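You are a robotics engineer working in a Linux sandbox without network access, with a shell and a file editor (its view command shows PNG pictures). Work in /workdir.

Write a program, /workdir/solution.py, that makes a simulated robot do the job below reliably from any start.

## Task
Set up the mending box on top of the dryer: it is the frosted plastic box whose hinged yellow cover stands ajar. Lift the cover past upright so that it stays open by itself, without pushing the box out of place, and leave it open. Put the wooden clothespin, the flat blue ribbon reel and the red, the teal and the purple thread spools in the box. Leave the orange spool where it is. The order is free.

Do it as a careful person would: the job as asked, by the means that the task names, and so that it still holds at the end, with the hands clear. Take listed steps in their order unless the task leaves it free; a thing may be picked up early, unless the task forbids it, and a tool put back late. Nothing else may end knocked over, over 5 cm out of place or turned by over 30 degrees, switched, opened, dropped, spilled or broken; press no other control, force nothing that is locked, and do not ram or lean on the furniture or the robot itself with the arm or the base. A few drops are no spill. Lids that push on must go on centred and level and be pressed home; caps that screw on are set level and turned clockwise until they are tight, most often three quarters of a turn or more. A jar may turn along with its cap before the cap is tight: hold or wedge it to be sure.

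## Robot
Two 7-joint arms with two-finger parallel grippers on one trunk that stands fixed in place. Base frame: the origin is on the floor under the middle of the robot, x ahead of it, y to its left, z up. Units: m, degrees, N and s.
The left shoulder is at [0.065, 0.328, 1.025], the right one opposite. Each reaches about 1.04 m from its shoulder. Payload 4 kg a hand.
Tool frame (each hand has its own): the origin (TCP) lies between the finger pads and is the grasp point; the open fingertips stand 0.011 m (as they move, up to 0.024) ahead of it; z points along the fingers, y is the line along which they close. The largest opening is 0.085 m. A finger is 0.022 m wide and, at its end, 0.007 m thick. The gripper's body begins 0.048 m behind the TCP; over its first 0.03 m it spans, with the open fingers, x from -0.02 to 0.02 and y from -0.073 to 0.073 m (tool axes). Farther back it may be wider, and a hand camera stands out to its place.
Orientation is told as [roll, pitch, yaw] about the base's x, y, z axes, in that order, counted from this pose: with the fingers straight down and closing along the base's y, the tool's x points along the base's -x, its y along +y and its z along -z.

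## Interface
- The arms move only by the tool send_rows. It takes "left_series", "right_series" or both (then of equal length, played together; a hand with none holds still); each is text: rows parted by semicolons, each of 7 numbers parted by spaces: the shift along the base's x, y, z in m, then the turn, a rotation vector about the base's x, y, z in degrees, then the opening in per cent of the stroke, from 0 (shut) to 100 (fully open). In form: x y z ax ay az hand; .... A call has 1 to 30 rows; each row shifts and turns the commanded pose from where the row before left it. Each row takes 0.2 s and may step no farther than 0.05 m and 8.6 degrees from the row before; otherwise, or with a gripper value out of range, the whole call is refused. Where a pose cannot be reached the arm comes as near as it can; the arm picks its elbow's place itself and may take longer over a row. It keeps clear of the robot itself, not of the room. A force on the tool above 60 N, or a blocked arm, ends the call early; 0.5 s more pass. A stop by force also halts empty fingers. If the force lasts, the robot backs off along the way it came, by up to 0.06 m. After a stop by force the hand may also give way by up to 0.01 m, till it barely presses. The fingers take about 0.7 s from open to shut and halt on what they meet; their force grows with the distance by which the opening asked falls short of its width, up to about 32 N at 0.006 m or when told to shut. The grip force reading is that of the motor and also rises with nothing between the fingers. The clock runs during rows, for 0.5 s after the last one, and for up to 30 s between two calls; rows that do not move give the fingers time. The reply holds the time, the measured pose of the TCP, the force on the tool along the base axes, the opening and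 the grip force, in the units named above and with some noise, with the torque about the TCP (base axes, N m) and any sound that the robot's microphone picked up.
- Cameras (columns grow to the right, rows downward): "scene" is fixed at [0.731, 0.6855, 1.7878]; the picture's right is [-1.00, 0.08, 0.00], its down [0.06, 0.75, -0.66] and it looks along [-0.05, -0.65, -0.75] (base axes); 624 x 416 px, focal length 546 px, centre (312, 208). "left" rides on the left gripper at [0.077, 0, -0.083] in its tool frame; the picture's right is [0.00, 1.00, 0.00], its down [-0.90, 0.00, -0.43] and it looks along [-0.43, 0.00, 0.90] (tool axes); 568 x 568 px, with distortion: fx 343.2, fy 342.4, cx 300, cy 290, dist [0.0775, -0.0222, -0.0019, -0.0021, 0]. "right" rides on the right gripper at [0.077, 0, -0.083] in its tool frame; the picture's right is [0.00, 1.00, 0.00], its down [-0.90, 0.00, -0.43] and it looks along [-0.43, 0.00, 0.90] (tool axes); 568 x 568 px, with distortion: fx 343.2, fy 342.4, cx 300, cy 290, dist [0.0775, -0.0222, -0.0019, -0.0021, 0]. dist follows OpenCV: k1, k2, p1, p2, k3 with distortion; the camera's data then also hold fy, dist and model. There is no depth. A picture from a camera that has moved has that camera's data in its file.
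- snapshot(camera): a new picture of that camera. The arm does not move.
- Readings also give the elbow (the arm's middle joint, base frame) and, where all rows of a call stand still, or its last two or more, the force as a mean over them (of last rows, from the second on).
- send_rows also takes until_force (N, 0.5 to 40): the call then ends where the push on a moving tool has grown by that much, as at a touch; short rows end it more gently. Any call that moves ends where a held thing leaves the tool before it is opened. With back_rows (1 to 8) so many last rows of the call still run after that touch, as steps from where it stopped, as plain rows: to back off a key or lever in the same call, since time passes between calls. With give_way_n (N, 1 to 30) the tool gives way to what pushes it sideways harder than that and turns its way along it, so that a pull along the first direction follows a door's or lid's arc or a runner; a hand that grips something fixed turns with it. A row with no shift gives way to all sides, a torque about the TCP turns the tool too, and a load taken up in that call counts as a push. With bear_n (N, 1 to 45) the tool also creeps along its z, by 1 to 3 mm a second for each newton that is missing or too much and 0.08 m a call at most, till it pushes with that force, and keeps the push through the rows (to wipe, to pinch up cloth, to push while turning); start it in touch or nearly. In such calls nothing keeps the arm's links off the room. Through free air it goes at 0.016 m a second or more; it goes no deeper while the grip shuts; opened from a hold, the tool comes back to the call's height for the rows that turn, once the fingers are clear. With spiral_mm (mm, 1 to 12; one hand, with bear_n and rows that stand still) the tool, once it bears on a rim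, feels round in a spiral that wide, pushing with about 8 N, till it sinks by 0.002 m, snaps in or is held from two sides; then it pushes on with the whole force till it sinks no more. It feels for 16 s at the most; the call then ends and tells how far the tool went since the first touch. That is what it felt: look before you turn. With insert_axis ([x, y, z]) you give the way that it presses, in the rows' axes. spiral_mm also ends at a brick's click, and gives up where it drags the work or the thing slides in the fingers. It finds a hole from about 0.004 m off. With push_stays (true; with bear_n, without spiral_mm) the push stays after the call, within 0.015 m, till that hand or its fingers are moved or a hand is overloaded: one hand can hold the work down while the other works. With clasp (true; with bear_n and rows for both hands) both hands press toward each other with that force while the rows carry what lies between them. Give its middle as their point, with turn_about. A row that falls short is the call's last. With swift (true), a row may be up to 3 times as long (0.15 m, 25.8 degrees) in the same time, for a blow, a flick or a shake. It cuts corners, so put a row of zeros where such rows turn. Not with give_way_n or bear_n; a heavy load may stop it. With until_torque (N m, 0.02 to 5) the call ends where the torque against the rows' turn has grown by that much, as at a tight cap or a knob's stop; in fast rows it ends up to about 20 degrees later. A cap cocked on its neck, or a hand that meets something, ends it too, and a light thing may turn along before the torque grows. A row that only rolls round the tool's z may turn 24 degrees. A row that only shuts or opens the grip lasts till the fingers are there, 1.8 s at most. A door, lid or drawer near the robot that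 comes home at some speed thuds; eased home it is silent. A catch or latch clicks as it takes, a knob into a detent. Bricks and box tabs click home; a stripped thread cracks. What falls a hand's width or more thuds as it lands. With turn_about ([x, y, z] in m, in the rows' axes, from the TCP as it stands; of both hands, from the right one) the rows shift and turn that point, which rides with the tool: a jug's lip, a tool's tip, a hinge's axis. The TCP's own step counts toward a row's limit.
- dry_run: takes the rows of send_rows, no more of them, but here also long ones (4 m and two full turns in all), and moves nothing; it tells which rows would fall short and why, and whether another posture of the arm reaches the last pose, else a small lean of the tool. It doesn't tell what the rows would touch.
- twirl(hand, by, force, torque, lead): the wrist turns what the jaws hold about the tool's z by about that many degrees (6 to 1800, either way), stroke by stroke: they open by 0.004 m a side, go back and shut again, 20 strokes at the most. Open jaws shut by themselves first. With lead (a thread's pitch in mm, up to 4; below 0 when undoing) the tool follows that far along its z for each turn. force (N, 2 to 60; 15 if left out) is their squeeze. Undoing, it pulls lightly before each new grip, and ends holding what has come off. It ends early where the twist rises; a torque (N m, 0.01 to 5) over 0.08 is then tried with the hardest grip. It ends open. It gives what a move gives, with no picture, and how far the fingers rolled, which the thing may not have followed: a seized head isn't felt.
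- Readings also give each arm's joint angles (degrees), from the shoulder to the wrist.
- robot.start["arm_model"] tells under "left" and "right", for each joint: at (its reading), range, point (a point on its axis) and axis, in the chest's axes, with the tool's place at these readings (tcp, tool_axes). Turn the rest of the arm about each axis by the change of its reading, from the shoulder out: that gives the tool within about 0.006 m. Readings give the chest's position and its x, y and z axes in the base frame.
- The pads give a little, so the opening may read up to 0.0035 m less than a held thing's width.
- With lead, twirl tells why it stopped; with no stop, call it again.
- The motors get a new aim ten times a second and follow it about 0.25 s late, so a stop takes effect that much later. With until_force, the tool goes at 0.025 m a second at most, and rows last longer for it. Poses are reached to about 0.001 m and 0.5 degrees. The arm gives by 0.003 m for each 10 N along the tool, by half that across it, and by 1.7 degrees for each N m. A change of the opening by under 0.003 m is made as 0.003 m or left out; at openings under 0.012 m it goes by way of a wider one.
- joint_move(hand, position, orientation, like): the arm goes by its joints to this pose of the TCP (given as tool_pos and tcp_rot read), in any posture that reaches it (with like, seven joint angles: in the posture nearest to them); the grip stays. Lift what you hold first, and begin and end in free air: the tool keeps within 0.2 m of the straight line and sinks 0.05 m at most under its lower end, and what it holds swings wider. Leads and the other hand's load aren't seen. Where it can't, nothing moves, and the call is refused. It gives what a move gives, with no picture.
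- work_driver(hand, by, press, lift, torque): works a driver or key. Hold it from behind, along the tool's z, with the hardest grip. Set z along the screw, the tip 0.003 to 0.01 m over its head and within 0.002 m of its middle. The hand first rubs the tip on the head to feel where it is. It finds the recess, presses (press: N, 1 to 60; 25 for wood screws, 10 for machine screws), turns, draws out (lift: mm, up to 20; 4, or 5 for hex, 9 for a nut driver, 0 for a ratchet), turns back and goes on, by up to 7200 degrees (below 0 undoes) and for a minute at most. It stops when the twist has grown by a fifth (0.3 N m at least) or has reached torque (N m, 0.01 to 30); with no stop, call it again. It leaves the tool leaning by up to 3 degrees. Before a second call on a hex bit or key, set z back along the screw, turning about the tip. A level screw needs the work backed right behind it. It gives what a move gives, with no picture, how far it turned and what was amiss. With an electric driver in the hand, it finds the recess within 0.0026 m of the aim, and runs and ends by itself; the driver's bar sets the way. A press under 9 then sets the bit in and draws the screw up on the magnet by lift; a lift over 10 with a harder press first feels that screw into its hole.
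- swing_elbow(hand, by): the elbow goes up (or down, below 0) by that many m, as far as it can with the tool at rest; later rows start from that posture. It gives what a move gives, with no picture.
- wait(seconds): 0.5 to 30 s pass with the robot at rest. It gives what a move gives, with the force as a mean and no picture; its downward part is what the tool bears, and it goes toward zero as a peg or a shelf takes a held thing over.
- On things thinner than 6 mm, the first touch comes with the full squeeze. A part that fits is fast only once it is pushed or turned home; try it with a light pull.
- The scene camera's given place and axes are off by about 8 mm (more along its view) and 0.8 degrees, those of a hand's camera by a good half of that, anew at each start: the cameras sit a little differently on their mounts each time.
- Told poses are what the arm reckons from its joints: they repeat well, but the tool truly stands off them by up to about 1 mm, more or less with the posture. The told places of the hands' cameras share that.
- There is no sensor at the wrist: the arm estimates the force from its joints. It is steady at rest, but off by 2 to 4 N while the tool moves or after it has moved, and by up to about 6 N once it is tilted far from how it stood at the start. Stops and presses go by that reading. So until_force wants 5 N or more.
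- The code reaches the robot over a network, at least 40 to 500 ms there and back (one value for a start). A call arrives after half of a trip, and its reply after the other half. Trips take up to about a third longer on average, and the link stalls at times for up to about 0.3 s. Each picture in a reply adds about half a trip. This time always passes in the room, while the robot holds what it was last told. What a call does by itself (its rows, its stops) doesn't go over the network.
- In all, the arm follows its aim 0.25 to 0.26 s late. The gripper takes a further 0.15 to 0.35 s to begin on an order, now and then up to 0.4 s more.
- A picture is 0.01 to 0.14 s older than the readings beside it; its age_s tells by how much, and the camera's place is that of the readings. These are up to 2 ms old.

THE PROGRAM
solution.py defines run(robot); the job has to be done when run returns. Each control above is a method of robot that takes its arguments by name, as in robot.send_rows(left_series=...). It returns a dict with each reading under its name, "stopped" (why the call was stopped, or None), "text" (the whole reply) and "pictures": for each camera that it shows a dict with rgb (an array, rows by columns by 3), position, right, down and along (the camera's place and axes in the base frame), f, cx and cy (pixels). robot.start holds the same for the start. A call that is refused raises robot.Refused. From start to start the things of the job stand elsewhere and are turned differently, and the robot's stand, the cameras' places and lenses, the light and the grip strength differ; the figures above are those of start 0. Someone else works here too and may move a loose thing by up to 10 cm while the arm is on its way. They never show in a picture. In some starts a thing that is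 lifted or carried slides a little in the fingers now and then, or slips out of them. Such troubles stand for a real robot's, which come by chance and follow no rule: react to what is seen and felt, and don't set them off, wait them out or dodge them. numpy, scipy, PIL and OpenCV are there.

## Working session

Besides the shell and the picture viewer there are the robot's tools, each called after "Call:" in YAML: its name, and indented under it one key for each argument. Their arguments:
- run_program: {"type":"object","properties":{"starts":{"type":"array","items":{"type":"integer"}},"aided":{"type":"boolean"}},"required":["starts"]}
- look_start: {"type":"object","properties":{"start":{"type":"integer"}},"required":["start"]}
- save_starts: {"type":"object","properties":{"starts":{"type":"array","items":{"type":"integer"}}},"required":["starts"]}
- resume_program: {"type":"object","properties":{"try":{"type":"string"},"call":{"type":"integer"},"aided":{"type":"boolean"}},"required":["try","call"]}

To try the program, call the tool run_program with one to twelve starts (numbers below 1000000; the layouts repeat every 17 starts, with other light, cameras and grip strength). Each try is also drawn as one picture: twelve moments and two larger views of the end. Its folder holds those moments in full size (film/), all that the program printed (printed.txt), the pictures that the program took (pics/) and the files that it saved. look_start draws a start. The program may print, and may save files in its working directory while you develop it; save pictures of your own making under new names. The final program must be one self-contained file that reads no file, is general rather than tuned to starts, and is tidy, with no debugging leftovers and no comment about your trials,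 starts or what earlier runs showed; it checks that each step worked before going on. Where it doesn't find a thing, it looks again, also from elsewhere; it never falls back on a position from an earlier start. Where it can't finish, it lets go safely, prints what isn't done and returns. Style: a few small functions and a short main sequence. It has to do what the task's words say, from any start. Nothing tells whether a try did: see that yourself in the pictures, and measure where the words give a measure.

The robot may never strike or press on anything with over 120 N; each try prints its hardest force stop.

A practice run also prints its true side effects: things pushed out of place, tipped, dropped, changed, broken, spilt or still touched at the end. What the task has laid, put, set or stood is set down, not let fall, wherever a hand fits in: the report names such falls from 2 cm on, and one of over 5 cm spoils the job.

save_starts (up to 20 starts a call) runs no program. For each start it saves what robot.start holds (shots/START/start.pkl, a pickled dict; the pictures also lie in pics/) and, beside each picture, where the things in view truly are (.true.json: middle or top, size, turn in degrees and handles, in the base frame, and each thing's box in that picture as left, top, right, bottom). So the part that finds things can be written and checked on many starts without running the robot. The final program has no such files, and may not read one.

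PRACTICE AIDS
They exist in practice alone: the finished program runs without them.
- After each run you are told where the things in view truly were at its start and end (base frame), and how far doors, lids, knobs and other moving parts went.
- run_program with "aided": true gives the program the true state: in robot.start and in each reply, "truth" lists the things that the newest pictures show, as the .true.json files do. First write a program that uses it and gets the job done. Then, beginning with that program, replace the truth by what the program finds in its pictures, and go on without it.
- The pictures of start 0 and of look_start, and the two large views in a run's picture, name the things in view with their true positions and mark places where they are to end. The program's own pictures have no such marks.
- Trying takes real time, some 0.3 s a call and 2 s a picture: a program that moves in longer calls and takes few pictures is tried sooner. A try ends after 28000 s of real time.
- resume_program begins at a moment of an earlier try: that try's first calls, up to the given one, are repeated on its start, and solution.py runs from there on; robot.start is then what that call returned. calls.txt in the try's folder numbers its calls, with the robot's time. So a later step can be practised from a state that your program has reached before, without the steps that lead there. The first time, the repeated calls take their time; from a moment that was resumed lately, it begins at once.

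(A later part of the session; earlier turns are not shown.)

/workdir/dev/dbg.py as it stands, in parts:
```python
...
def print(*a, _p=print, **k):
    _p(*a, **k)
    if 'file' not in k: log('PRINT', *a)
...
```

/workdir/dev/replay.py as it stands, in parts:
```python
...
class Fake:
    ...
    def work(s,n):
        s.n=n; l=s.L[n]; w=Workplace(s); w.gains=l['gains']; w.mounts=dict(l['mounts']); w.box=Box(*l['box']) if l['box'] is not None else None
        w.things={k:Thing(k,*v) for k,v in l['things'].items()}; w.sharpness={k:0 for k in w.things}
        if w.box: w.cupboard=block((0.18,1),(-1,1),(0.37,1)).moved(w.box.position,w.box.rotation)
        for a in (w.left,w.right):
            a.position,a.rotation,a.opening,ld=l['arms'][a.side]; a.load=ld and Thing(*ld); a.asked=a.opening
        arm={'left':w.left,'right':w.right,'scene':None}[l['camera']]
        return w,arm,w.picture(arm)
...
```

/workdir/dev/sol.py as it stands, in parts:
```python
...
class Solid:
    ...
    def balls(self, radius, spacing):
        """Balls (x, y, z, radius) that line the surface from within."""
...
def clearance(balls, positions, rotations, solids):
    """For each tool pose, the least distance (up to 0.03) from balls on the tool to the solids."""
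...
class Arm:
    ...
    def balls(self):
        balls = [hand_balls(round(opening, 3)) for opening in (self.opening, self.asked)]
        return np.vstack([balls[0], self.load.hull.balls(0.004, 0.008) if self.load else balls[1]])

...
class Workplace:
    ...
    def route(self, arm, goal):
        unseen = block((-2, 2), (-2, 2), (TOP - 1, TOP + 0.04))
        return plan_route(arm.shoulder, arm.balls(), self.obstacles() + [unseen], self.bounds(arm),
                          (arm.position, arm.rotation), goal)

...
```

```bash
cd /workdir; cut -c1-230 runs/011_start6/log.txt | head -110
```

```text
  1   1.4   unwind l [-120  -18  -82   64  -20  116 -151]
  3  13.4   unwind r [   5   22   14   40   -6  117 -175]
 18  49.2   unwind r [ 13 -14  13  88   2  75   1]
 31  69.7 survey lid 29/29 box[ 0.5 -0.  -0.3] ora(4 -1 0) tea(1 1 0) pur(1 -1 0) rib(-2 4 0) clo(0 1 0) red(0 0 0) unk: {'scene': array([ -4.6,   1.1,  -0.1,  -6.4, -13.5,  -2.9]), 'right': array([ 4. , -4.3,  8.3,  3.1, -0.4,  1
 34  81.2 look l lid 29/29 box[ 0.5 -0.  -0.3] ora(4 -1 0) tea(1 1 0) pur(1 -1 0) rib(-2 4 0) clo(0 1 0) red(1 0 0) unk:
 40 103.7   unwind l [-105   24 -133   86   30   82  -23]
 43 116.5 cover lid 119/118 box[ 2.4 -1.3 -0.8] ora(4 -1 0) tea(1 1 0) pur(1 -1 0) rib(-2 4 0) clo(0 1 0) red(1 0 0) unk:
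 43 116.5 cover lid 119/118 box[ 2.4 -1.3 -0.8] ora(4 -1 0) tea(1 1 0) pur(1 -1 0) rib(-2 4 0) clo(0 1 0) red(1 0 0) unk:
 43 116.5 PICK ribbon reel right open 0.085 want None cost 0.04 ('gap 20.9', array([-10.3,  27.1,  -0.4,  20.4,   6.6,  -1.3,   8. ]))
 44 127.0   unwind l [ -1 -13   4  87  -2  75   6]
 48 132.5 look r lid 119/118 box[ 2.4 -1.3 -0.8] tea(1 1 0) pur(1 -1 0) rib(-0 -1 0) clo(0 1 0) red(1 0 0) unk:
 49 137.8   at r [-0.1  0.3 -0.1] 0.3deg F [1.  2.2 1.8] q [  4  40   5  63   5  51 -15]
 50 139.9   shut 68.4
 52 142.1 look r lid 119/118 box[ 2.4 -1.3 -0.8] tea(1 1 0) pur(1 -1 0) clo(0 1 0) red(1 0 0) rib*(-0 -1 -0) unk:rib
 52 142.1 SET ribbon reel plan_onto_top cost 0.07 gap 30.0 [-165.2   -3.5   37.6   27.3   -0.1    6.1    0.2]
 55 150.2 look r lid 119/118 box[ 2.4 -1.3 -0.8] ora(4 -1 0) tea(2 -2 0) pur(1 -1 0) clo(0 1 0) red(1 0 0) rib*(0 -1 -1) unk:rib
 56 157.3   at r [ 0.6 -0.7 -1.1] 0.5deg F [1.5 2.7 0.1] q [34 52 -7 37  8 67 -5]
 60 162.6 look r lid 119/118 box[ 2.4 -1.3 -0.8] ora(4 -1 0) tea(2 -2 0) pur(1 -1 0) clo(-1 -2 0) red(1 0 0) rib(1 -1 0) unk:
 60 162.6 cover lid 119/118 box[ 2.4 -1.3 -0.8] ora(4 -1 0) tea(2 -2 0) pur(1 -1 0) clo(-1 -2 0) red(1 0 0) rib(1 -1 0) unk:
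 60 162.6 PICK ribbon reel left open 0.085 want 29 cost 0.04 ('gap 24.5', array([-28.1,  28.7,  -0.1,  23.4,   6.6,  -2.9,   8.4]))
 61 170.2   unwind r [  9 -14  11  88   1  75   3]
 65 176.2 look l lid 119/118 box[ 2.4 -1.3 -0.8] ora(4 -1 0) tea(2 -1 0) pur(1 -1 0) clo(-1 1 0) red(1 0 0) rib(1 -0 0) unk:
 66 181.7   at l [-0.3 -0.2 -0.2] 0.6deg F [ 2.7 -0.2 -0.5] q [10 30 -8 82 -4 40 14]
 67 183.9   shut 60.7
 69 186.0 look l lid 119/118 box[ 2.4 -1.3 -0.8] ora(4 -1 0) tea(2 -1 0) pur(1 -1 0) clo(-0 -0 0) red(1 0 0) rib*(1 -0 1) unk:rib
 69 186.0 SET ribbon reel plan_into_box cost 0.23 gap 5.1 [ -1.3   1.3 -41.8  24.   -0.    1.2   0.1]
 72 192.9 look l lid 119/118 box[ 2.4 -1.3 -0.8] ora(4 -1 0) tea(2 -1 0) pur(1 -1 0) clo(-0 -0 0) red(-0 -0 0) rib*(0 -1 0) unk:rib
 73 199.9   at l [1.1 0.7 1.3] 0.2deg F [2.2 1.9 1.2] q [20 67 -8  5 -1 86 20]
 77 205.5 look l lid 119/118 box[ 2.4 -1.3 -0.8] ora(4 -1 0) tea(2 -1 0) pur(1 -1 0) clo(-0 -0 0) red(-0 0 0) rib(0 -1 -1) unk:
 77 205.5 cover lid 119/118 box[ 2.4 -1.3 -0.8] ora(4 -1 0) tea(2 -1 0) pur(1 -1 0) clo(-0 -0 0) red(-0 0 0) rib(0 -1 -1) unk:
 77 205.5 PICK clothespin left open 0.031 want 29 cost 0.23 ('gap 30.0', array([-47.3,  26.8,   0.1,  18.4,  -0.7,  -5. ,   5.8]))
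 80 210.6 look l lid 119/118 box[ 2.4 -1.3 -0.8] ora(4 -1 0) tea(2 -1 0) pur(1 -1 0) clo(1 -0 0) red(-0 0 0) rib(-0 -0 -1) unk:
 81 216.0   at l [-0.1  0.3 -1. ] 0.3deg F [ 1.3 -0.7 -0.4] q [ 14  34 -13  73  -5  49  28]
 82 217.6   shut 8.9
 84 219.8 look l lid 119/118 box[ 2.4 -1.3 -0.8] ora(4 -1 0) tea(2 -1 0) pur(1 -1 0) red(-0 0 0) rib(-1 -1 -1) clo*(1 -1 1) unk:clo
 84 219.8 SET clothespin plan_into_box cost 0.15 gap 5.9 [  6.6 -17.9 -48.7  32.2  -0.6   9.4   0.1]
 87 226.2 look l lid 119/118 box[ 2.4 -1.3 -0.8] ora(4 -1 0) tea(2 -1 0) pur(1 -1 0) red(0 -0 0) rib(-1 -1 -1) clo*(-0 -1 0) unk:clo
 88 233.0   at l [0.  0.4 1.3] 0.1deg F [3.9 0.5 0.4] q [ 15  54 -13  33  -6  66  30]
 93 238.8 look l lid 119/118 box[ 2.4 -1.3 -0.8] ora(4 -1 0) tea(2 -1 0) pur(1 -1 0) red(0 1 0) rib(1 -1 -1) clo(-0 0 -1) unk:
 93 238.8 cover lid 119/118 box[ 2.4 -1.3 -0.8] ora(4 -1 0) tea(2 -1 0) pur(1 -1 0) red(0 1 0) rib(1 -1 -1) clo(-0 0 -1) unk:
 93 238.8 PICK red spool left open 0.052 want 29 cost 0.05 ('gap 18.8', array([-26.5,  29.4,   0.7,  18.6,  18.3,   1.9,   8. ]))
 97 245.2 look l lid 118/118 box[ 3.6  0.2 -0.9] ora(4 -1 0) tea(2 -1 0) pur(1 -1 0) red(1 0 0) rib(3 1 -1) clo(1 2 -1) unk:
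 98 251.2   at l [-0.7  0.4  1.6] 0.2deg F [ 3.1 -0.6  0.5] q [37 64  1  9  3 78 -8]
 99 252.7   shut 29.2
101 255.1 look l lid 118/118 box[ 3.6  0.2 -0.9] ora(4 -1 0) tea(2 -1 0) pur(1 -1 0) rib(3 1 -1) clo(1 1 -1) red*(1 -1 -1) unk:red
101 255.1 SET red spool plan_into_box cost 0.17 gap 5.1 [28.  47.4 -1.1 32.5 -0.1  2.6  0. ]
104 268.8 look l lid 118/118 box[ 3.6  0.2 -0.9] ora(2 -1 0) tea(2 -1 0) pur(1 -1 0) rib(3 1 -1) clo(1 1 -1) red*(1 -0 -2) unk:red
105 276.1   at l [0.2 0.8 0.6] 0.4deg F [ 0.8 -0.8  0. ] q [ 26  65   9   7   5  78 -24]
109 281.6 look l lid 118/118 box[ 3.6  0.2 -0.9] ora(2 -0 0) tea(2 -1 0) pur(0 -1 0) rib(1 0 -1) clo(-0 0 -1) red(1 -1 -1) unk:
109 281.6 cover lid 118/118 box[ 3.6  0.2 -0.9] ora(2 -0 0) tea(2 -1 0) pur(0 -1 0) rib(1 0 -1) clo(-0 0 -1) red(1 -1 -1) unk:
109 281.6 PICK teal spool left open 0.052 want 29 cost 0.04 ('gap 30.0', array([-13. ,  28.6,  -0.3,  16.8,  19.3,  -1.1,   8. ]))
112 286.6 look l lid 118/118 box[ 3.6  0.2 -0.9] ora(2 -0 0) tea(1 -0 0) pur(0 -1 0) rib(1 0 -1) clo(-0 0 -1) red(1 -1 -1) unk:
113 291.9   at l [ 1.1  0.5 -0.7] 0.3deg F [ 2.2 -1.3 -0.7] q [11 34  0 68 -2 50  3]
114 294.1   shut 27.8
116 296.3 look l lid 118/118 box[ 3.6  0.2 -0.9] ora(2 -0 0) pur(0 -1 0) rib(1 0 -1) clo(-0 0 -1) red(1 -2 -1) tea*(2 -0 3) unk:tea
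116 296.3 SET teal spool plan_into_box cost 0.90 gap 7.3 [ 14.1   7.5 -18.6  31.5   0.1   0.2   0.3]
119 307.8 look l lid 118/118 box[ 3.6  0.2 -0.9] ora(1 -2 0) pur(0 -1 0) rib(1 0 -1) clo(-0 0 -1) red(1 -2 -1) tea*(0 -1 3) unk:tea
120 314.5   at l [-0.5  0.1  8.1] 0.9deg F [ 1.3 -1.1  5.1] q [25 52  2 30  2 65 -6]
122 318.8   at l [ 0.5  0.5 -8.5] 0.8deg F [ 1.3 -1.6 -1.4] q [25 56  2  6  1 82 -5]
122 318.8 PRINT Trouble: the left hand did not arrive (None)
122 318.8 cover lid 118/118 box[ 3.6  0.2 -0.9] ora(1 -2 0) pur(0 -1 0) rib(1 0 -1) clo(-0 0 -1) red(1 -2 -1) tea(-38 -20 19) unk:
122 318.8 PICK purple spool right open 0.052 want None cost 0.34 ('gap 6.8', array([51.3, 81.5, -2. , 64.6, 19.7, -2. ,  7.9]))
123 332.8   unwind l [ 10 -14  12  88   2  75   2]
127 343.0 look r lid 118/108 box[ 27.6 -19.8  -1.9] ora(1 -1 0) pur(0 -1 0) rib(41 -37 -27) clo(38 -32 -19) tea(28 -23 15) unk:
128 350.1   at r [-0.7  0.7 -0.3] 0.5deg F [ 0.9  1.7 -3.3] q [  6  82   6   8 -85  46  84]
129 352.2   shut 28.5
131 354.8 look r lid 118/93 box[16.6 -9.8 -1.9] ora(1 -1 0) rib(23 -42 -21) clo(32 -23 -14) tea(19 -23 26) pur*(0 -1 -1) unk:pur
131 354.8 SET purple spool plan_onto_top cost 0.00 gap 30.0 [-135.7  -69.8   25.2   81.     0.3    4.8    0. ]
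135 364.4 look r lid 118/93 box[16.6 -9.8 -1.9] ora(1 -1 0) rib(23 -42 -21) clo(32 -23 -14) tea(19 -23 26) pur*(-0 -1 0) unk:pur
136 371.9   at r [ 0.2 -0.4  0.4] 0.3deg F [ 1.2  3.  -1.6] q [  82   57   67  119 -174   51  126]
141 377.1 look r lid 118/93 box[16.6 -9.8 -1.9] ora(1 -1 0) rib(23 -42 -21) clo(32 -23 -14) tea(19 -23 26) pur(-0 -0 0) unk:
141 377.1 cover lid 118/93 box[16.6 -9.8 -1.9] ora(1 -1 0) rib(23 -42 -21) clo(32 -23 -14) tea(19 -23 26) pur(-0 -0 0) unk:
141 377.1 PICK purple spool left open 0.052 want 29 cost 0.04 ('gap 30.0', array([-28.9,  28.9,  -0.1,  18.1,  18.2,  -1.3,   8.2]))
142 386.6   unwind r [103  22 146  89 -32  86  39]
146 399.0 look l lid 118/93 box[16.6 -9.8 -1.9] ora(1 -1 0) rib(23 -42 -21) clo(32 -23 -14) tea(19 -23 26) pur(1 -0 0) unk:
147 404.4   at l [ 0.2 -0.4  0.2] 0.5deg F [ 2.8 -0.5 -1.1] q [ 16  28 -11  79   3  44   3]
148 406.0   shut 28.5
150 408.2 look l lid 118/93 box[16.6 -9.8 -1.9] ora(1 -1 0) rib(23 -42 -21) clo(32 -23 -14) tea(19 -23 26) pur*(2 -0 0) unk:pur
150 408.2 SET purple spool plan_into_box cost 1.29 gap 4.5 [-22.1   4.  -28.4  24.8   3.8   3.2   4.7]
154 419.6 look l lid 118/93 box[16.6 -9.8 -1.9] ora(0 -2 0) rib(23 -42 -21) clo(32 -23 -14) tea(19 -23 26) pur*(0 -2 -1) unk:pur
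155 424.3 STOP send_rows stopped in row 4 (left hand): the force on the tool changed by as much as was asked; the commanded pose now lies on the row's line, as far along as the tool got
156 426.2   at l [-4.3  3.  94. ] 5.4deg F [ 2.5 -0.3  0.1] q [23 56 -6  3  7 90  6]
157 427.3 PRINT Trouble: the purple spool did not get to its place
157 427.3 SET purple spool plan_into_box cost 1.04 gap 4.6 [-20.5   4.7 -45.   25.    0.5  11.2   0.1]
161 437.8 look l lid 118/93 box[16.6 -8.8 -1.9] ora(1 -2 0) rib(22 -42 -21) clo(31 -23 -14) tea(19 -23 26) pur*(1 -0 -1) unk:pur
162 442.7 STOP send_rows stopped in row 3 (left hand): the force on the tool changed by as much as was asked; the commanded pose now lies on the row's line, as far along as the tool got
163 444.5   at l [-14.6  12.4  97. ] 4.9deg F [ 2.3 -0.7 -1.2] q [ 17  56 -14   3   3  93  24]
164 445.9 PRINT Trouble: the purple spool did not get to its place
164 445.9 SET purple spool plan_into_box cost 1.33 gap 4.8 [-22.9   4.1 -20.7  25.6   3.5  11.1   5.2]
168 455.6 look l lid 118/93 box[16.6 -8.8 -1.9] ora(2 -2 0) rib(22 -42 -21) clo(31 -23 -14) tea(19 -23 26) pur*(0 -1 -1) unk:pur
169 460.3 STOP send_rows stopped in row 4 (left hand): the force on the tool changed by as much as was asked; the commanded pose now lies on the row's line, as far along as the tool got
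170 462.1   at l [-17.2   5.8  92.3] 2.6deg F [3.8 0.3 0.9] q [24 56 -5  3  9 93 -1]
171 463.8 PRINT Trouble: the purple spool did not get to its place
171 463.8 SET purple spool plan_into_box cost 1.09 gap 4.5 [-20.4   4.8 -44.6  26.    0.6   3.5   0.2]
175 474.4 look l lid 118/93 box[16.6 -8.8 -1.9] ora(2 -2 0) rib(22 -42 -21) clo(31 -23 -14) tea(19 -23 26) pur*(1 -1 -1) unk:pur
176 479.4 STOP send_rows stopped in row 4 (left hand): the force on the tool changed by as much as was asked; the commanded pose now lies on the row's line, as far along as the tool got
177 481.2   at l [-4.6  3.9 97.3] 6.3deg F [ 3.1  0.1 -0.7] q [18 57 -8  2 -4 91 24]
178 482.3 PRINT Trouble: the purple spool did not get to its place
178 482.3 SET purple spool plan_into_box cost 1.33 gap 4.5 [-22.5   3.7 -26.3  26.9   3.6  15.3   5.5]
182 492.8 look l lid 118/93 box[16.6 -8.8 -1.9] ora(1 -2 0) rib(22 -42 -21) clo(31 -23 -14) tea(19 -23 26) pur*(0 0 -0) unk:pur
183 497.6 STOP send_rows stopped in row 5 (left hand): the force on the tool changed by as much as was asked; the commanded pose now lies on the row's line, as far along as the tool got
184 499.4   at l [-23.1   8.3  92. ] 0.6deg F [ 1.5 -0.3 -0.3] q [23 52 -2  9  3 91  4]
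185 500.6 PRINT Trouble: the purple spool did not get to its place
185 500.6 SET purple spool plan_onto_top cost 0.00 gap 30.0 [-132.3  -44.6  -21.4   30.6   -0.5    1.2    0. ]
189 504.9 look l lid 118/93 box[15.6 -8.8 -1.9] ora(1 -2 0) rib(22 -42 -21) clo(31 -23 -14) tea(18 -23 26) pur*(0 0 -1) unk:pur
190 512.8   at l [ 0.4 -0.  -0.1] 0.3deg F [ 1.9 -0.3 -1.6] q [20 28 -3 79  2 42 -1]
195 518.3 look l lid 118/93 box[15.6 -8.8 -1.9] ora(1 -2 0) rib(22 -42 -21) clo(31 -23 -14) tea(18 -23 26) pur(0 0 0) unk:
199 523.4 look l lid 118/93 box[15.6 -8.8 -1.9] ora(2 -2 0) rib(22 -42 -21) clo(31 -23 -14) tea(18 -23 26) pur(0 0 0) unk:
200 530.5   unwind l [  6 -13  10  88   0  75   3]
202 531.9 look s lid 118/93 box[15.6 -8.8 -1.9] rib(22 -42 -21) clo(31 -23 -14) tea(18 -23 26) pur(0 0 0) unk:
```

View /workdir/runs/011_start6/film.png

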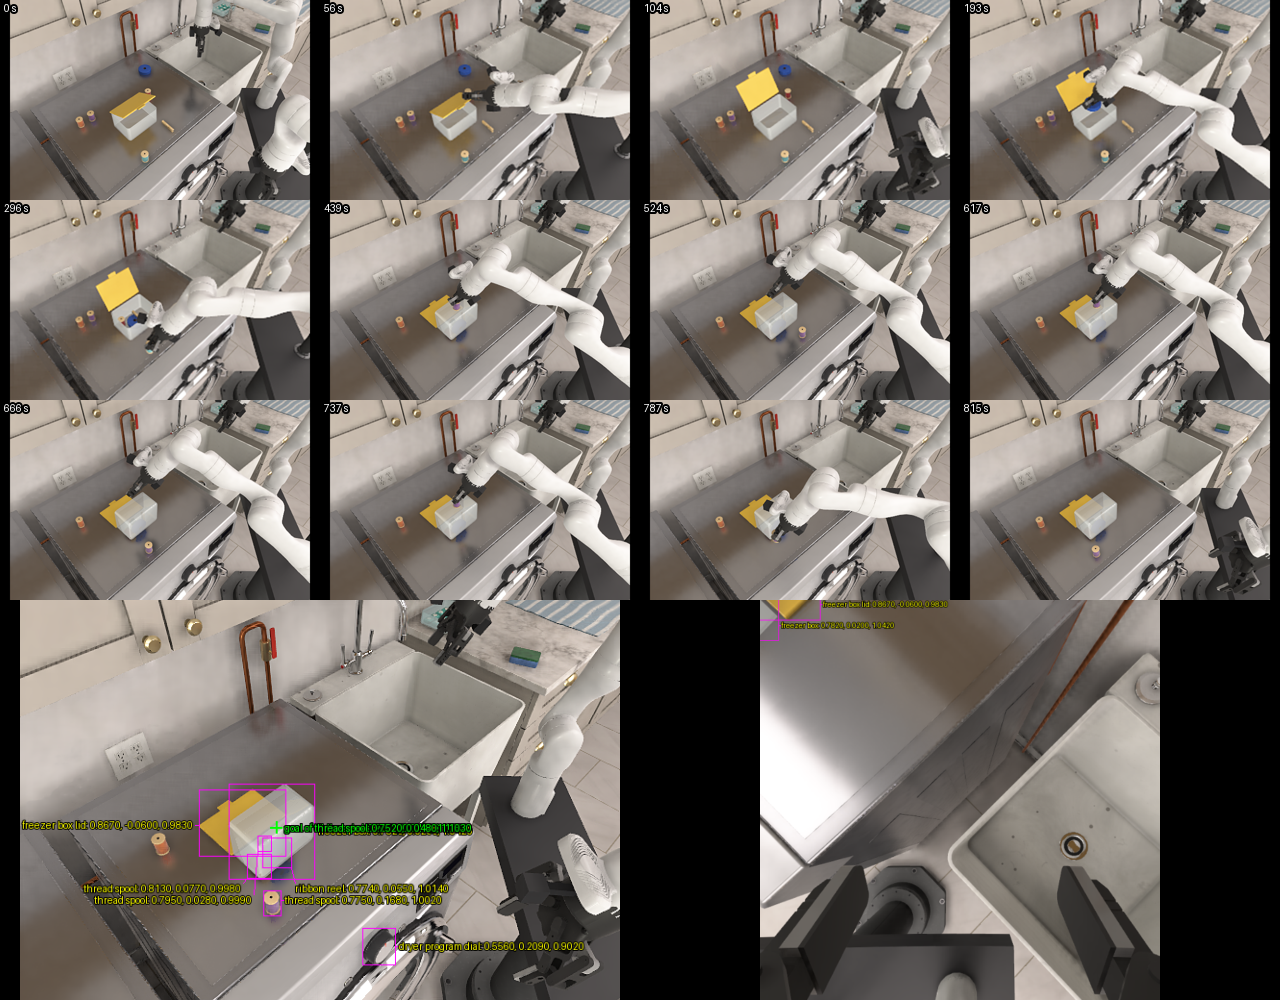

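```bash
cd /workdir/runs/011_start6; sed -n 118,132p calls.txt | cut -c1-260; ls pics | head -80 | tr '\n' ' '; cat ../../dev/replay.py | head -50
```

```text
118 307.8 s send_rows
119 308.1 s snapshot
120 314.5 s send_rows
121 316.3 s send_rows
122 318.8 s send_rows
123 332.8 s send_rows
124 334.4 s joint_move
125 334.9 s dry_run
126 343.0 s send_rows
127 343.3 s snapshot
128 350.1 s send_rows
129 352.2 s send_rows
130 354.8 s send_rows
131 355.1 s snapshot
132 358.0 s dry_run
000_left.json 000_left.png 000_right.json 000_right.png 000_scene.json 000_scene.png 007_scene.json 007_scene.png 011_right.json 011_right.png 014_right.json 014_right.png 018_right.json 018_right.png 022_right.json 022_right.png 029_left.json 029_left.png 032_left.json 032_left.png 036_left.json 036_left.png 040_left.json 040_left.png 044_left.json 044_left.png 051_left.json 051_left.png 057_left.json 057_left.png 063_right.json 063_right.png 068_right.json 068_right.png 072_right.json 072_right.png 078_right.json 078_right.png 084_left.json 084_left.png 089_left.json 089_left.png 093_left.json 093_left.png 099_left.json 099_left.png 102_left.json 102_left.png 107_left.json 107_left.png 110_left.json 110_left.png 116_left.json 116_left.png 117_scene.json 117_scene.png 120_left.json 120_left.png 121_scene.json 121_scene.png 125_left.json 125_left.png 129_left.json 129_left.png 135_left.json 135_left.png 138_left.json 138_left.png 143_left.json 143_left.png 146_left.json 146_left.png 156_right.json 156_right.png 161_right.json 161_right.png 164_right.json 164_right.png 165_scene.json 165_scene.png """replay.py RUN n1 n2 ... : overlay of beliefs (before the look) + colour maps"""
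import sys,pickle,glob,time
exec(''.join(open(f'/workdir/dev/{f}.py').read() for f in ('p1_shapes','p2_sight','p3_find','p4_plan','p5_act','p6_job')))
np.set_printoptions(precision=1,suppress=True,linewidth=190)
class Fake:
    Refused=KeyError
    def __init__(s,run):
        s.dir=glob.glob(f'/workdir/runs/{run}*')[0]; s.L={l['n']:l for l in pickle.load(open(s.dir+'/looks.pkl','rb'))}
        s.files=sorted(f for f in glob.glob(s.dir+'/pics/*.png') if '/000_' not in f); s.files=dict(zip(sorted(s.L),s.files))
        s.start=pickle.load(open('/workdir/shots/0/start.pkl','rb'))
    def data(s,n): return dict(s.L[n]['data'],rgb=cv2.imread(s.files[n])[...,::-1].copy())
    def snapshot(s,camera):
        c=[k for k in s.L if s.L[k]['camera']==camera]; n=s.n if s.n in c else min(c,key=lambda k:abs(k-s.n-.5))
        return {'pictures':{camera:s.data(n)}}
    def work(s,n):
        s.n=n; l=s.L[n]; w=Workplace(s); w.gains=l['gains']; w.mounts=dict(l['mounts']); w.box=Box(*l['box']) if l['box'] is not None else None
        w.things={k:Thing(k,*v) for k,v in l['things'].items()}; w.sharpness={k:0 for k in w.things}
        if w.box: w.cupboard=block((0.18,1),(-1,1),(0.37,1)).moved(w.box.position,w.box.rotation)
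        for a in (w.left,w.right):
            a.position,a.rotation,a.opening,ld=l['arms'][a.side]; a.load=ld and Thing(*ld); a.asked=a.opening
        arm={'left':w.left,'right':w.right,'scene':None}[l['camera']]
        return w,arm,w.picture(arm)
def draw(w,arm,P,maps=True):
    im=np.clip(P.rgb,0,255).astype('uint8').copy(); M=P.maps
    v=np.clip(M['wood'][...,None]*[255,255,255]+M['red'][...,None]*[255,0,0]+M['orange'][...,None]*[255,128,0]+M['teal'][...,None]*[0,200,200]+M['purple'][...,None]*[200,0,255]+M['blue'][...,None]*[0,0,255]+M['yellow'][...,None]*[100,100,0],0,255).astype('uint8')
    for I in (im,v):
        for h in w.box.solids+[t.hull for t in w.others()+w.left.carried()+w.right.carried()]:
            if ((h.corners()-P.eye)@P.axes[:,2]).min()>.01: cv2.polylines(I,[P.polygon(h.corners()).astype('int32')],True,(0,255,0),1)
    for u in cover_outline(P): cv2.circle(im,tuple(u.astype(int)),1,(255,0,0),-1)
    out=[cv2.resize(I,(480,480*I.shape[0]//I.shape[1]),interpolation=cv2.INTER_AREA) for I in ((im,v) if maps else (im,))]
    return np.vstack([np.pad(o,((0,480-len(o)),(0,0),(0,0))) for o in out])
if __name__=='__main__':
    F=Fake(sys.argv[1]); ims=[]; maps='-' not in sys.argv
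    for n in [int(a) for a in sys.argv[2:] if a!='-']:
        n=max(k for k in F.L if k<=n and (F.L[k]['camera']!='scene' or k==n)); im=draw(*F.work(n),maps); cv2.putText(im,str(n),(15,35),0,.8,(255,255,255),2); ims.append(im)
    while len(ims)>4 and len(ims)%4: ims.append(ims[0]*0)
    cv2.imwrite('/workdir/dev/m0.png',np.vstack([np.hstack(ims[i:i+4]) for i in range(0,len(ims),4)])[...,::-1])
```

```bash
cd /workdir/dev; export OMP_NUM_THREADS=1; python3 replay.py 011_start6 116 119 127 131 -
```

```text
(no output)
```

View /workdir/dev/m0.png

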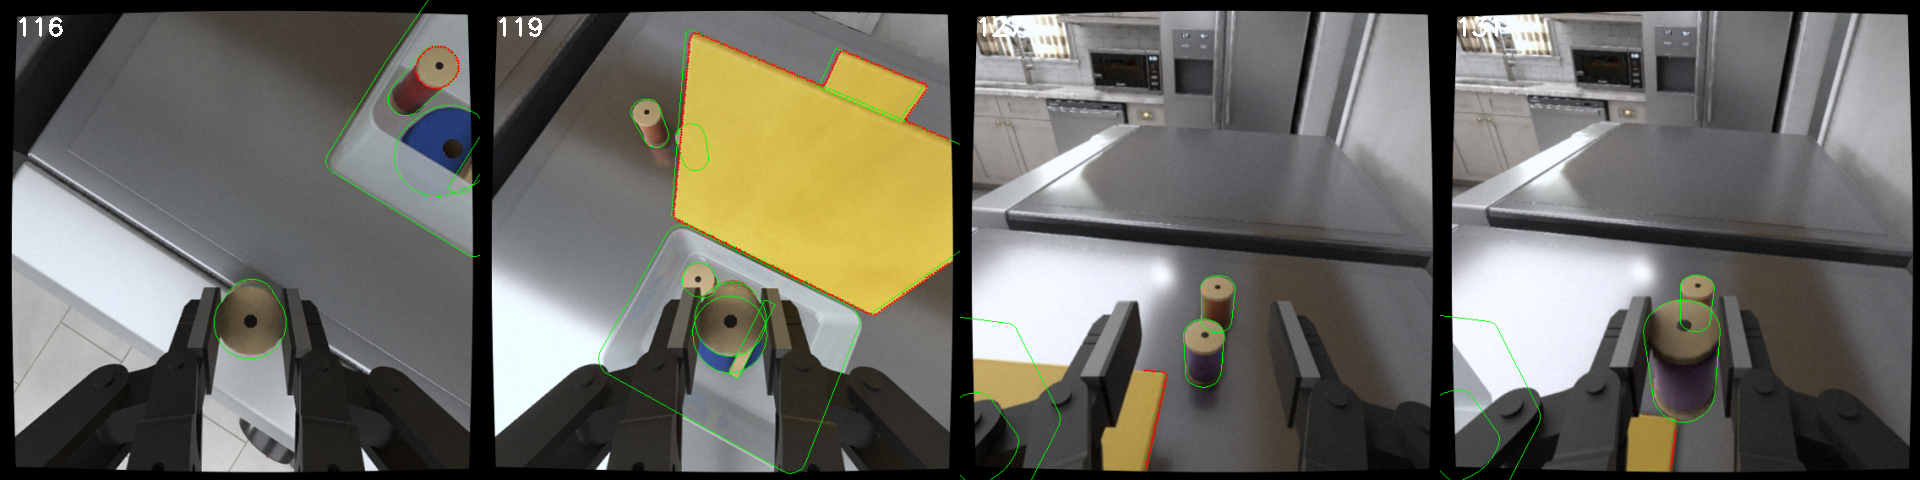

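```bash
cd /workdir/dev; export OMP_NUM_THREADS=1; cat > t13.py <<'E'
from replay import *
F=Fake('011_start6'); w,arm,P=F.work(127)
goal=arm.position,arm.rotation; arm.position,arm.rotation=arm.rest
r=w.route(arm,goal)
for p,R in r[-6:]: print(p*1000, clearance(arm.balls(),p[None],R[None],w.box.solids)*1000)
for t in np.linspace(0,1,8):
    p=r[-2][0]*(1-t)+t*r[-1][0]; print('  ',p*1000, clearance(arm.balls(),p[None],r[-1][1][None],w.box.solids)*1000)
E
python3 t13.py; cd ../runs; for s in 0 1 5 7 10 14; do echo == $s; grep -E "SET|PICK|  at|STOP|short|PRINT|real|shut" 011_start$s/log.txt | awk '{ $1="";$2=""; print }' | sed -e 's/q \[.*//; s/array//; s/  */ /g' | cut -c1-110 | paste -sd'|' | sed 's/| PICK/\nPICK/g' | sed -E 's/\(\[[^]]*\]\)\)//; s/ F \[[^]]* ([^ ]*)\]/ Fz\1/g; s/plan_//g; s/ spool//g; s/open [0-9.]* //' ; done
```

```text
[ 790.9 -129.4 1222.7] [25.]
[ 827.4 -115.  1217.1] [27.1]
[ 864.6 -100.4 1241.5] [30.]
[ 902.4  -85.7 1235.9] [24.1]
[ 940.5  -70.9 1230.3] [18.3]
[ 940.5  -70.9 1110.3] [7.5]
   [ 940.5  -70.9 1230.3] [18.3]
   [ 940.5  -70.9 1213.2] [2.5]
   [ 940.5  -70.9 1196. ] [-5.2]
   [ 940.5  -70.9 1178.9] [-7.5]
   [ 940.5  -70.9 1161.7] [-8.2]
   [ 940.5  -70.9 1144.6] [-7.9]
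   [ 940.5  -70.9 1127.4] [-0.6]
   [ 940.5  -70.9 1110.3] [7.5]
== 0
 PICK ribbon reel left want 32 cost 0.04 ('gap 20.2', | at l [ 0.3 0.3 -0.4] 0.3deg Fz0.9 | shut 61.9| SET ribbon reel into_box cost 0.26 gap 4.9 [ 1.3 2.4 -2.6 26.6 0.1 2.2 0.6]| at l [ 0.1 0.2 -0.1] 0.5deg Fz2.1 
PICK clothespin right want None cost 0.23 ('gap 30.0', | at r [ 0. 0.1 -0.4] 0.2deg Fz0.9 | shut 9.2| SET clothespin onto_top cost 0.07 gap 26.9 [-103.8 -111.7 -20.1 22.7 2.9 2.6 0. ]| at r [-0.5 -0.6 0.5] 0.4deg Fz1.9 
PICK clothespin left want 32 cost 0.24 ('gap 29.9', | at l [0.5 0.4 0.2] 0.4deg Fz0.2 | shut 8.8| SET clothespin into_box cost 0.14 gap 5.7 [ 6.7 22.7 7.7 35. 3.2 14.1 0.1]| at l [-0. -1. 0.6] 0.4deg Fz4.2 
PICK red right want None cost 0.04 ('gap 30.0', | at r [ 0.2 -0.6 0.8] 0.2deg Fz2.2 | shut 29.2| SET red onto_top cost 0.00 gap 30.0 [-139.2 -64.1 35.1 31.4 0.1 2.7 0. ]| at r [ 0.3 -0. 0.4] 0.5deg Fz1.2 
PICK red left want 32 cost 0.04 ('gap 27.5', | at l [-0.3 0.7 -0.1] 0.4deg Fz1.8 | shut 29.5| SET red into_box cost 0.21 gap 4.9 [ 28.4 -44.4 -37.7 35.7 -1.1 4.1 0. ]| at l [0. 0.6 1. ] 0.3deg Fz1.3 
PICK teal left want 32 cost 0.04 ('gap 30.0', | at l [ 0.2 -1.5 -1.1] 0.4deg Fz1.6 | shut 29.5| SET teal into_box cost 0.90 gap 7.1 [ 17.3 -8.6 -15. 31.3 0.2 4.7 0.1]| at l [0.2 0.5 1.1] 0.7deg Fz0.4 
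PICK purple left want 32 cost 0.04 ('gap 30.0', | at l [-0.3 -0.5 -0.9] 0.5deg Fz2.8 | shut 30.1| SET purple into_box cost 1.13 gap 4.2 [-16.9 -4. -0.2 26.3 -0.4 8.5 1. ]| at l [0. 0.6 0.2] 0.4deg Fz2.3 | PRINT Done.| real 734 cpu 77
== 1
 PICK ribbon reel left want 24 cost 0.03 ('gap 24.4', | at l [-0.1 0.6 -0.9] 0.2deg Fz-1.3 | shut 61.2| SET ribbon reel into_box cost 0.16 gap 5.2 [-0.2 -0.4 3.9 21.7 0. 9.2 0.1]| at l [ 0.5 -0.3 5. ] 0.9deg Fz6.4 | at l [-0.7 0.2 -4.3] 1.1deg Fz0.7 
PICK clothespin left want 24 cost 0.20 ('gap 29.4', | at l [-0. 1.4 0.3] 0.3deg Fz0.5 | shut 9.2| SET clothespin into_box cost 0.13 gap 7.1 [ 13.4 -16.7 34.7 16.7 -2.7 7.3 0. ]| at l [-0.4 0.3 1. ] 0.1deg Fz0.8 
PICK red left want 24 cost 0.03 ('gap 30.0', | at l [-0.1 0.7 -0.1] 0.4deg Fz-0.5 | shut 29.9| SET red into_box cost 0.25 gap 4.5 [25.7 47.7 45.6 29.7 0.8 2.4 0.1]| at l [0. 0.2 0.2] 0.2deg Fz-1.1 
PICK teal left want 24 cost 0.04 ('gap 17.9', | at l [-0.8 0.1 0.3] 0.3deg Fz0.1 | shut 29.2| SET teal into_box cost 0.90 gap 6.8 [13. 16.3 20.7 24. 0. 8. 0. ]| at l [-0.2 0.4 0.8] 0.5deg Fz1.3 
PICK purple left want 24 cost 0.03 ('gap 30.0', | at l [ 0.4 -0.1 -0.8] 0.2deg Fz | shut 29.9| SET purple into_box cost 1.00 gap 4.5 [-17.2 -7.8 12.6 21.2 0.8 1.9 0.2]| at l [-0.2 0.2 1. ] 0.4deg Fz2.5 | PRINT Done.| real 474 cpu 46
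== 5
 PICK ribbon reel right want None cost 0.11 ('gap 17.5', ([37.5, 51.1, -0.1, 22.2, 7.4, -1.6, 8.3])| at r [-0.8 -0.2 0.3] 0.2deg Fz3.1 | shut 69.3| SET ribbon reel onto_top cost 0.01 gap 30.0 [-143.1 -50.1 20.9 49.7 0.3 0. 0. ]| at r [-0.6 -0.5 0.1] 0.2deg Fz3.9 
PICK ribbon reel left want 28 cost 0.04 ('gap 30.0', | at l [-0.6 -0. 0.1] 0.2deg Fz0.6 | shut 68.4| SET ribbon reel into_box cost 0.21 gap 5.0 [ 1.9 -0.5 -42.6 23.9 -0.1 2.7 0.1]| at l [ 0. -0.1 -0.1] 0.0deg Fz0.5 
PICK clothespin left want 28 cost 0.27 ('gap 30.0', | at l [-0.1 0.5 -0. ] 0.2deg Fz-1.2 | shut 9.3| SET clothespin into_box cost 0.14 gap 6.5 [ 10.2 -20.1 -52.1 32.3 -0.7 6.7 0.1]| at l [-0.4 0.2 1.5] 0.2deg Fz1.7 
PICK red right want None cost 0.04 ('gap 29.5', | at r [ 0.1 -1.5 -0.1] 0.3deg Fz1.7 | shut 30.0| SET red onto_top cost 0.00 gap 30.0 [-135.9 24.4 23.7 25.6 0.4 1.3 0. ]| at r [-0.3 -0.7 0.3] 0.2deg Fz1.5 
PICK red left want 28 cost 0.04 ('gap 30.0', | at l [ 0.4 -0.3 0.4] 0.3deg Fz | shut 29.1| SET red into_box cost 0.20 gap 5.2 [27.3 45.7 -1. 32.1 -0.7 2.5 0. ]| at l [1. 0.4 1.1] 0.3deg Fz0.5 
PICK teal left want None cost 0.16 ('gap 16.7', | at l [-0.2 -0.3 0.4] 0.1deg Fz | shut 28.5| SET teal onto_top cost 0.00 gap 30.0 [-122.2 113.7 -20.9 67.3 0.1 2.3 0. ]| at l [-0.2 -0.5 2.5] 0.4deg Fz5.2 
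PICK teal left want 28 cost 0.04 ('gap 30.0', | at l [-0.4 0.3 -0.3] 0.2deg Fz1.2 | shut 27.9| SET teal into_box cost 0.90 gap 7.2 [ 16. 13.8 -17.5 28.6 0.3 4.5 0.2]| at l [0.2 0.6 1.8] 0.3deg Fz2.5 
PICK purple left want 28 cost 0.09 ('gap 30.0', | at l [-0.6 0.2 -0.1] 0.3deg Fz-0.3 | shut 29.7| SET purple into_box cost 1.62 gap 4.7 [-19.5 8.9 -28.6 25. 5.1 8. 8. ]| at l [-0. 0.5 -0.1] 0.3deg Fz0.7 | PRINT Done.| real 793 cpu 97
== 7
 PICK ribbon reel right want None cost 0.11 ('gap 30.0', | at r [-0.7 -1.6 0.4] 0.3deg Fz2.8 | shut 64.0| SET ribbon reel onto_top cost 0.00 gap 29.8 [-130.1 -118.8 21. 61.3 -0.1 1.4 0. ]| at r [ 0.1 -0.8 0.6] 0.1deg Fz4.1 
PICK ribbon reel left want 32 cost 0.04 ('gap 30.0', | at l [-0.1 0.3 -0.2] 0.1deg Fz-0.6 | shut 62.5| SET ribbon reel into_box cost 0.31 gap 4.8 [ 3.7 1.6 -1.9 27. 0. 1.8 2. ]| at l [ 0.3 -0.2 0.2] 0.2deg Fz0.3 
PICK clothespin left want 32 cost 1.29 ('gap 5.8', | at l [ 0.6 1.1 -1.5] 0.2deg Fz-0.3 | shut 8.8| SET clothespin into_box cost 0.24 gap 5.7 [13.4 24.7 6.4 38.5 3.9 8.4 0. ]| at l [ 0.5 0.7 -0.2] 0.5deg Fz2.4 
PICK red left want 32 cost 0.04 ('gap 30.0', | at l [ 0.6 -0.2 -0.2] 0.4deg Fz0.5 | shut 30.0| SET red into_box cost 0.30 gap 4.0 [ 26.5 -46.3 -40.3 36.6 -0.8 1.7 0.4]| at l [0. 0.9 0.9] 0.5deg Fz-0.1 
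PICK teal left want 32 cost 0.21 ('gap 30.0', | at l [-0.6 -0.7 0.7] 0.2deg Fz-0.2 | shut 29.5| SET teal into_box cost 0.89 gap 7.1 [ 25.8 -0.7 -13.1 37.2 0.3 9.1 0.1]| at l [-0. -0.2 1.1] 0.4deg Fz2.9 
PICK purple left want 32 cost 0.04 ('gap 30.0', | at l [-0. -1. -0.] 0.1deg Fz0.8 | shut 28.8| SET purple into_box cost 0.95 gap 5.0 [-13.8 -4.7 -1. 30.9 -0.2 5.2 0.1]| at l [-0.3 0.4 -0.1] 0.2deg Fz-0.1 | PRINT Done.| real 603 cpu 81
== 10
 PICK ribbon reel right want None cost 0.05 ('gap 30.0', | at r [ 0.1 0.3 -0.1] 0.2deg Fz1.1 | shut 70.1| SET ribbon reel onto_top cost 0.00 gap 20.0 [-154.7 -76.3 26.7 37.6 0.4 4. 0. ]| at r [-0.4 -0.1 0.5] 0.2deg Fz0.3 
PICK ribbon reel left want 34 cost 0.05 ('gap 20.0', | at l [0.5 0. 0.2] 0.3deg Fz1.9 | shut 67.5| SET ribbon reel into_box cost 0.46 gap 4.3 [ 5.7 0.5 -2.3 30.3 -0.9 8.5 4.6]| at l [ 0.3 0.8 -0.7] 0.2deg Fz0.6 
PICK clothespin left want 34 cost 1.28 ('gap 6.6', | at l [0.3 0.8 0.4] 0.1deg Fz | shut 9.3| at l [-0.3 0.3 -3.7] 0.1deg Fz1.2 | SET clothespin into_box cost 0.12 gap 8.2 [13. 21.5 9.6 37.8 4.8 8.5 0.1]| at l [-0.4 0.5 0.6] 0.2deg Fz1.6 
PICK red left want 34 cost 0.05 ('gap 30.0', | at l [ 0. -0.2 0.1] 0.2deg Fz2.1 | shut 27.5| SET red into_box cost 0.39 gap 4.2 [ 28.2 -46.6 -38.7 38.2 -0.1 7.3 3.2]| at l [-0.8 0.3 -0.1] 0.2deg Fz 
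PICK teal left want 34 cost 0.05 ('gap 30.0', | at l [-0.4 -0. -0.1] 0.3deg Fz1.6 | shut 29.4| SET teal into_box cost 0.91 gap 7.2 [ 19.3 -9.8 -17.8 34. 0.5 0.2 0.2]| at l [-0.6 0.7 0.9] 0.5deg Fz0.9 
PICK purple left want 34 cost 0.18 ('gap 8.5', | at l [-0.1 0.3 -0.7] 0.4deg Fz1.6 | shut 30.1| SET purple into_box cost 1.46 gap 3.4 [-14. -6.5 -4.3 29.1 -5.4 17.3 2.3]| at l [-0.1 0.7 0. ] 0.2deg Fz1.1 | PRINT Done.| real 634 cpu 95
== 14
 PICK teal right want None cost 0.36 ('gap 5.7', | at r [-0.4 -0.3 0.4] 0.2deg Fz1.2 | shut 29.1| SET teal onto_top cost 0.00 gap 30.0 [ -78.1 -155.3 30.2 82.5 0.4 5. 0. ]| at r [0. 0.1 0.2] 0.1deg Fz 
PICK ribbon reel right want None cost 0.05 ('gap 30.0', | at r [ 0.8 -0.6 -0.1] 0.2deg Fz-1.3 | shut 61.1| SET ribbon reel onto_top cost 0.02 gap 18.6 [ -60.4 -252.4 36.4 38. 0.3 6.3 0. ]| at r [-0.2 0.9 0.2] 0.3deg Fz0.6 
PICK ribbon reel left want 35 cost 0.05 ('gap 23.0', | at l [ 0.3 -0.1 -0.2] 0.2deg Fz1.6 | shut 60.8| SET ribbon reel into_box cost 0.86 gap 4.1 [ 9.8 3.8 -42.4 33.1 4.5 13.2 9.1]| at l [-0.4 0.5 0.5] 0.5deg Fz-0.7 
PICK clothespin right want None cost 0.47 ('gap 30.0', | at r [-0.3 0.7 0.4] 0.4deg Fz0.9 | shut 9.1| SET clothespin onto_top cost 0.08 gap 30.0 [ -57.6 -232.6 -27.1 65.7 -0. 1.3 0. ]| at r [-0.3 0.2 -0.4] 0.4deg Fz-1.7 
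PICK clothespin left want 35 cost 0.26 ('gap 16.1', | at l [-0.5 0.6 0. ] 0.2deg Fz | shut 9.1| SET clothespin into_box cost 0.18 gap 4.8 [ 15.9 -13.5 -44.4 36.3 -0.8 7.8 0.6]| at l [-0.7 1.5 1.3] 0.3deg Fz-0.9 
PICK red left want 35 cost 0.05 ('gap 30.0', | at l [-0.4 -0.1 -1.1] 0.4deg Fz-0.5 | shut 27.6| SET red into_box cost 0.90 gap 7.2 [ 20. 24.3 -13. 36.8 0.1 10.4 0.2]| at l [0.3 0.3 2.1] 0.4deg Fz1.1 
PICK teal left want 35 cost 0.05 ('gap 30.0', | at l [ 0.5 0.4 -0.5] 0.5deg Fz | shut 28.1| SET teal into_box cost 1.92 gap 4.5 [-12.7 11.8 -42.1 34.1 2.7 10.6 8.7]| at l [0. 0.6 1.3] 0.2deg Fz1.2 
PICK purple left want 35 cost 0.05 ('gap 30.0', | at l [ 0.2 0.1 -0. ] 0.4deg Fz2.1 | shut 29.6| SET purple into_box cost 1.50 gap 3.9 [ -8.9 -41.5 -36.3 30.9 -6.3 9.5 15.4]| at l [ 0.4 -0.1 1.6] 0.4deg Fz-1.8 | at l [ 0.1 -1.2 -2.3] 0.4deg Fz-2.7 | PRINT Done.| real 886 cpu 113
```

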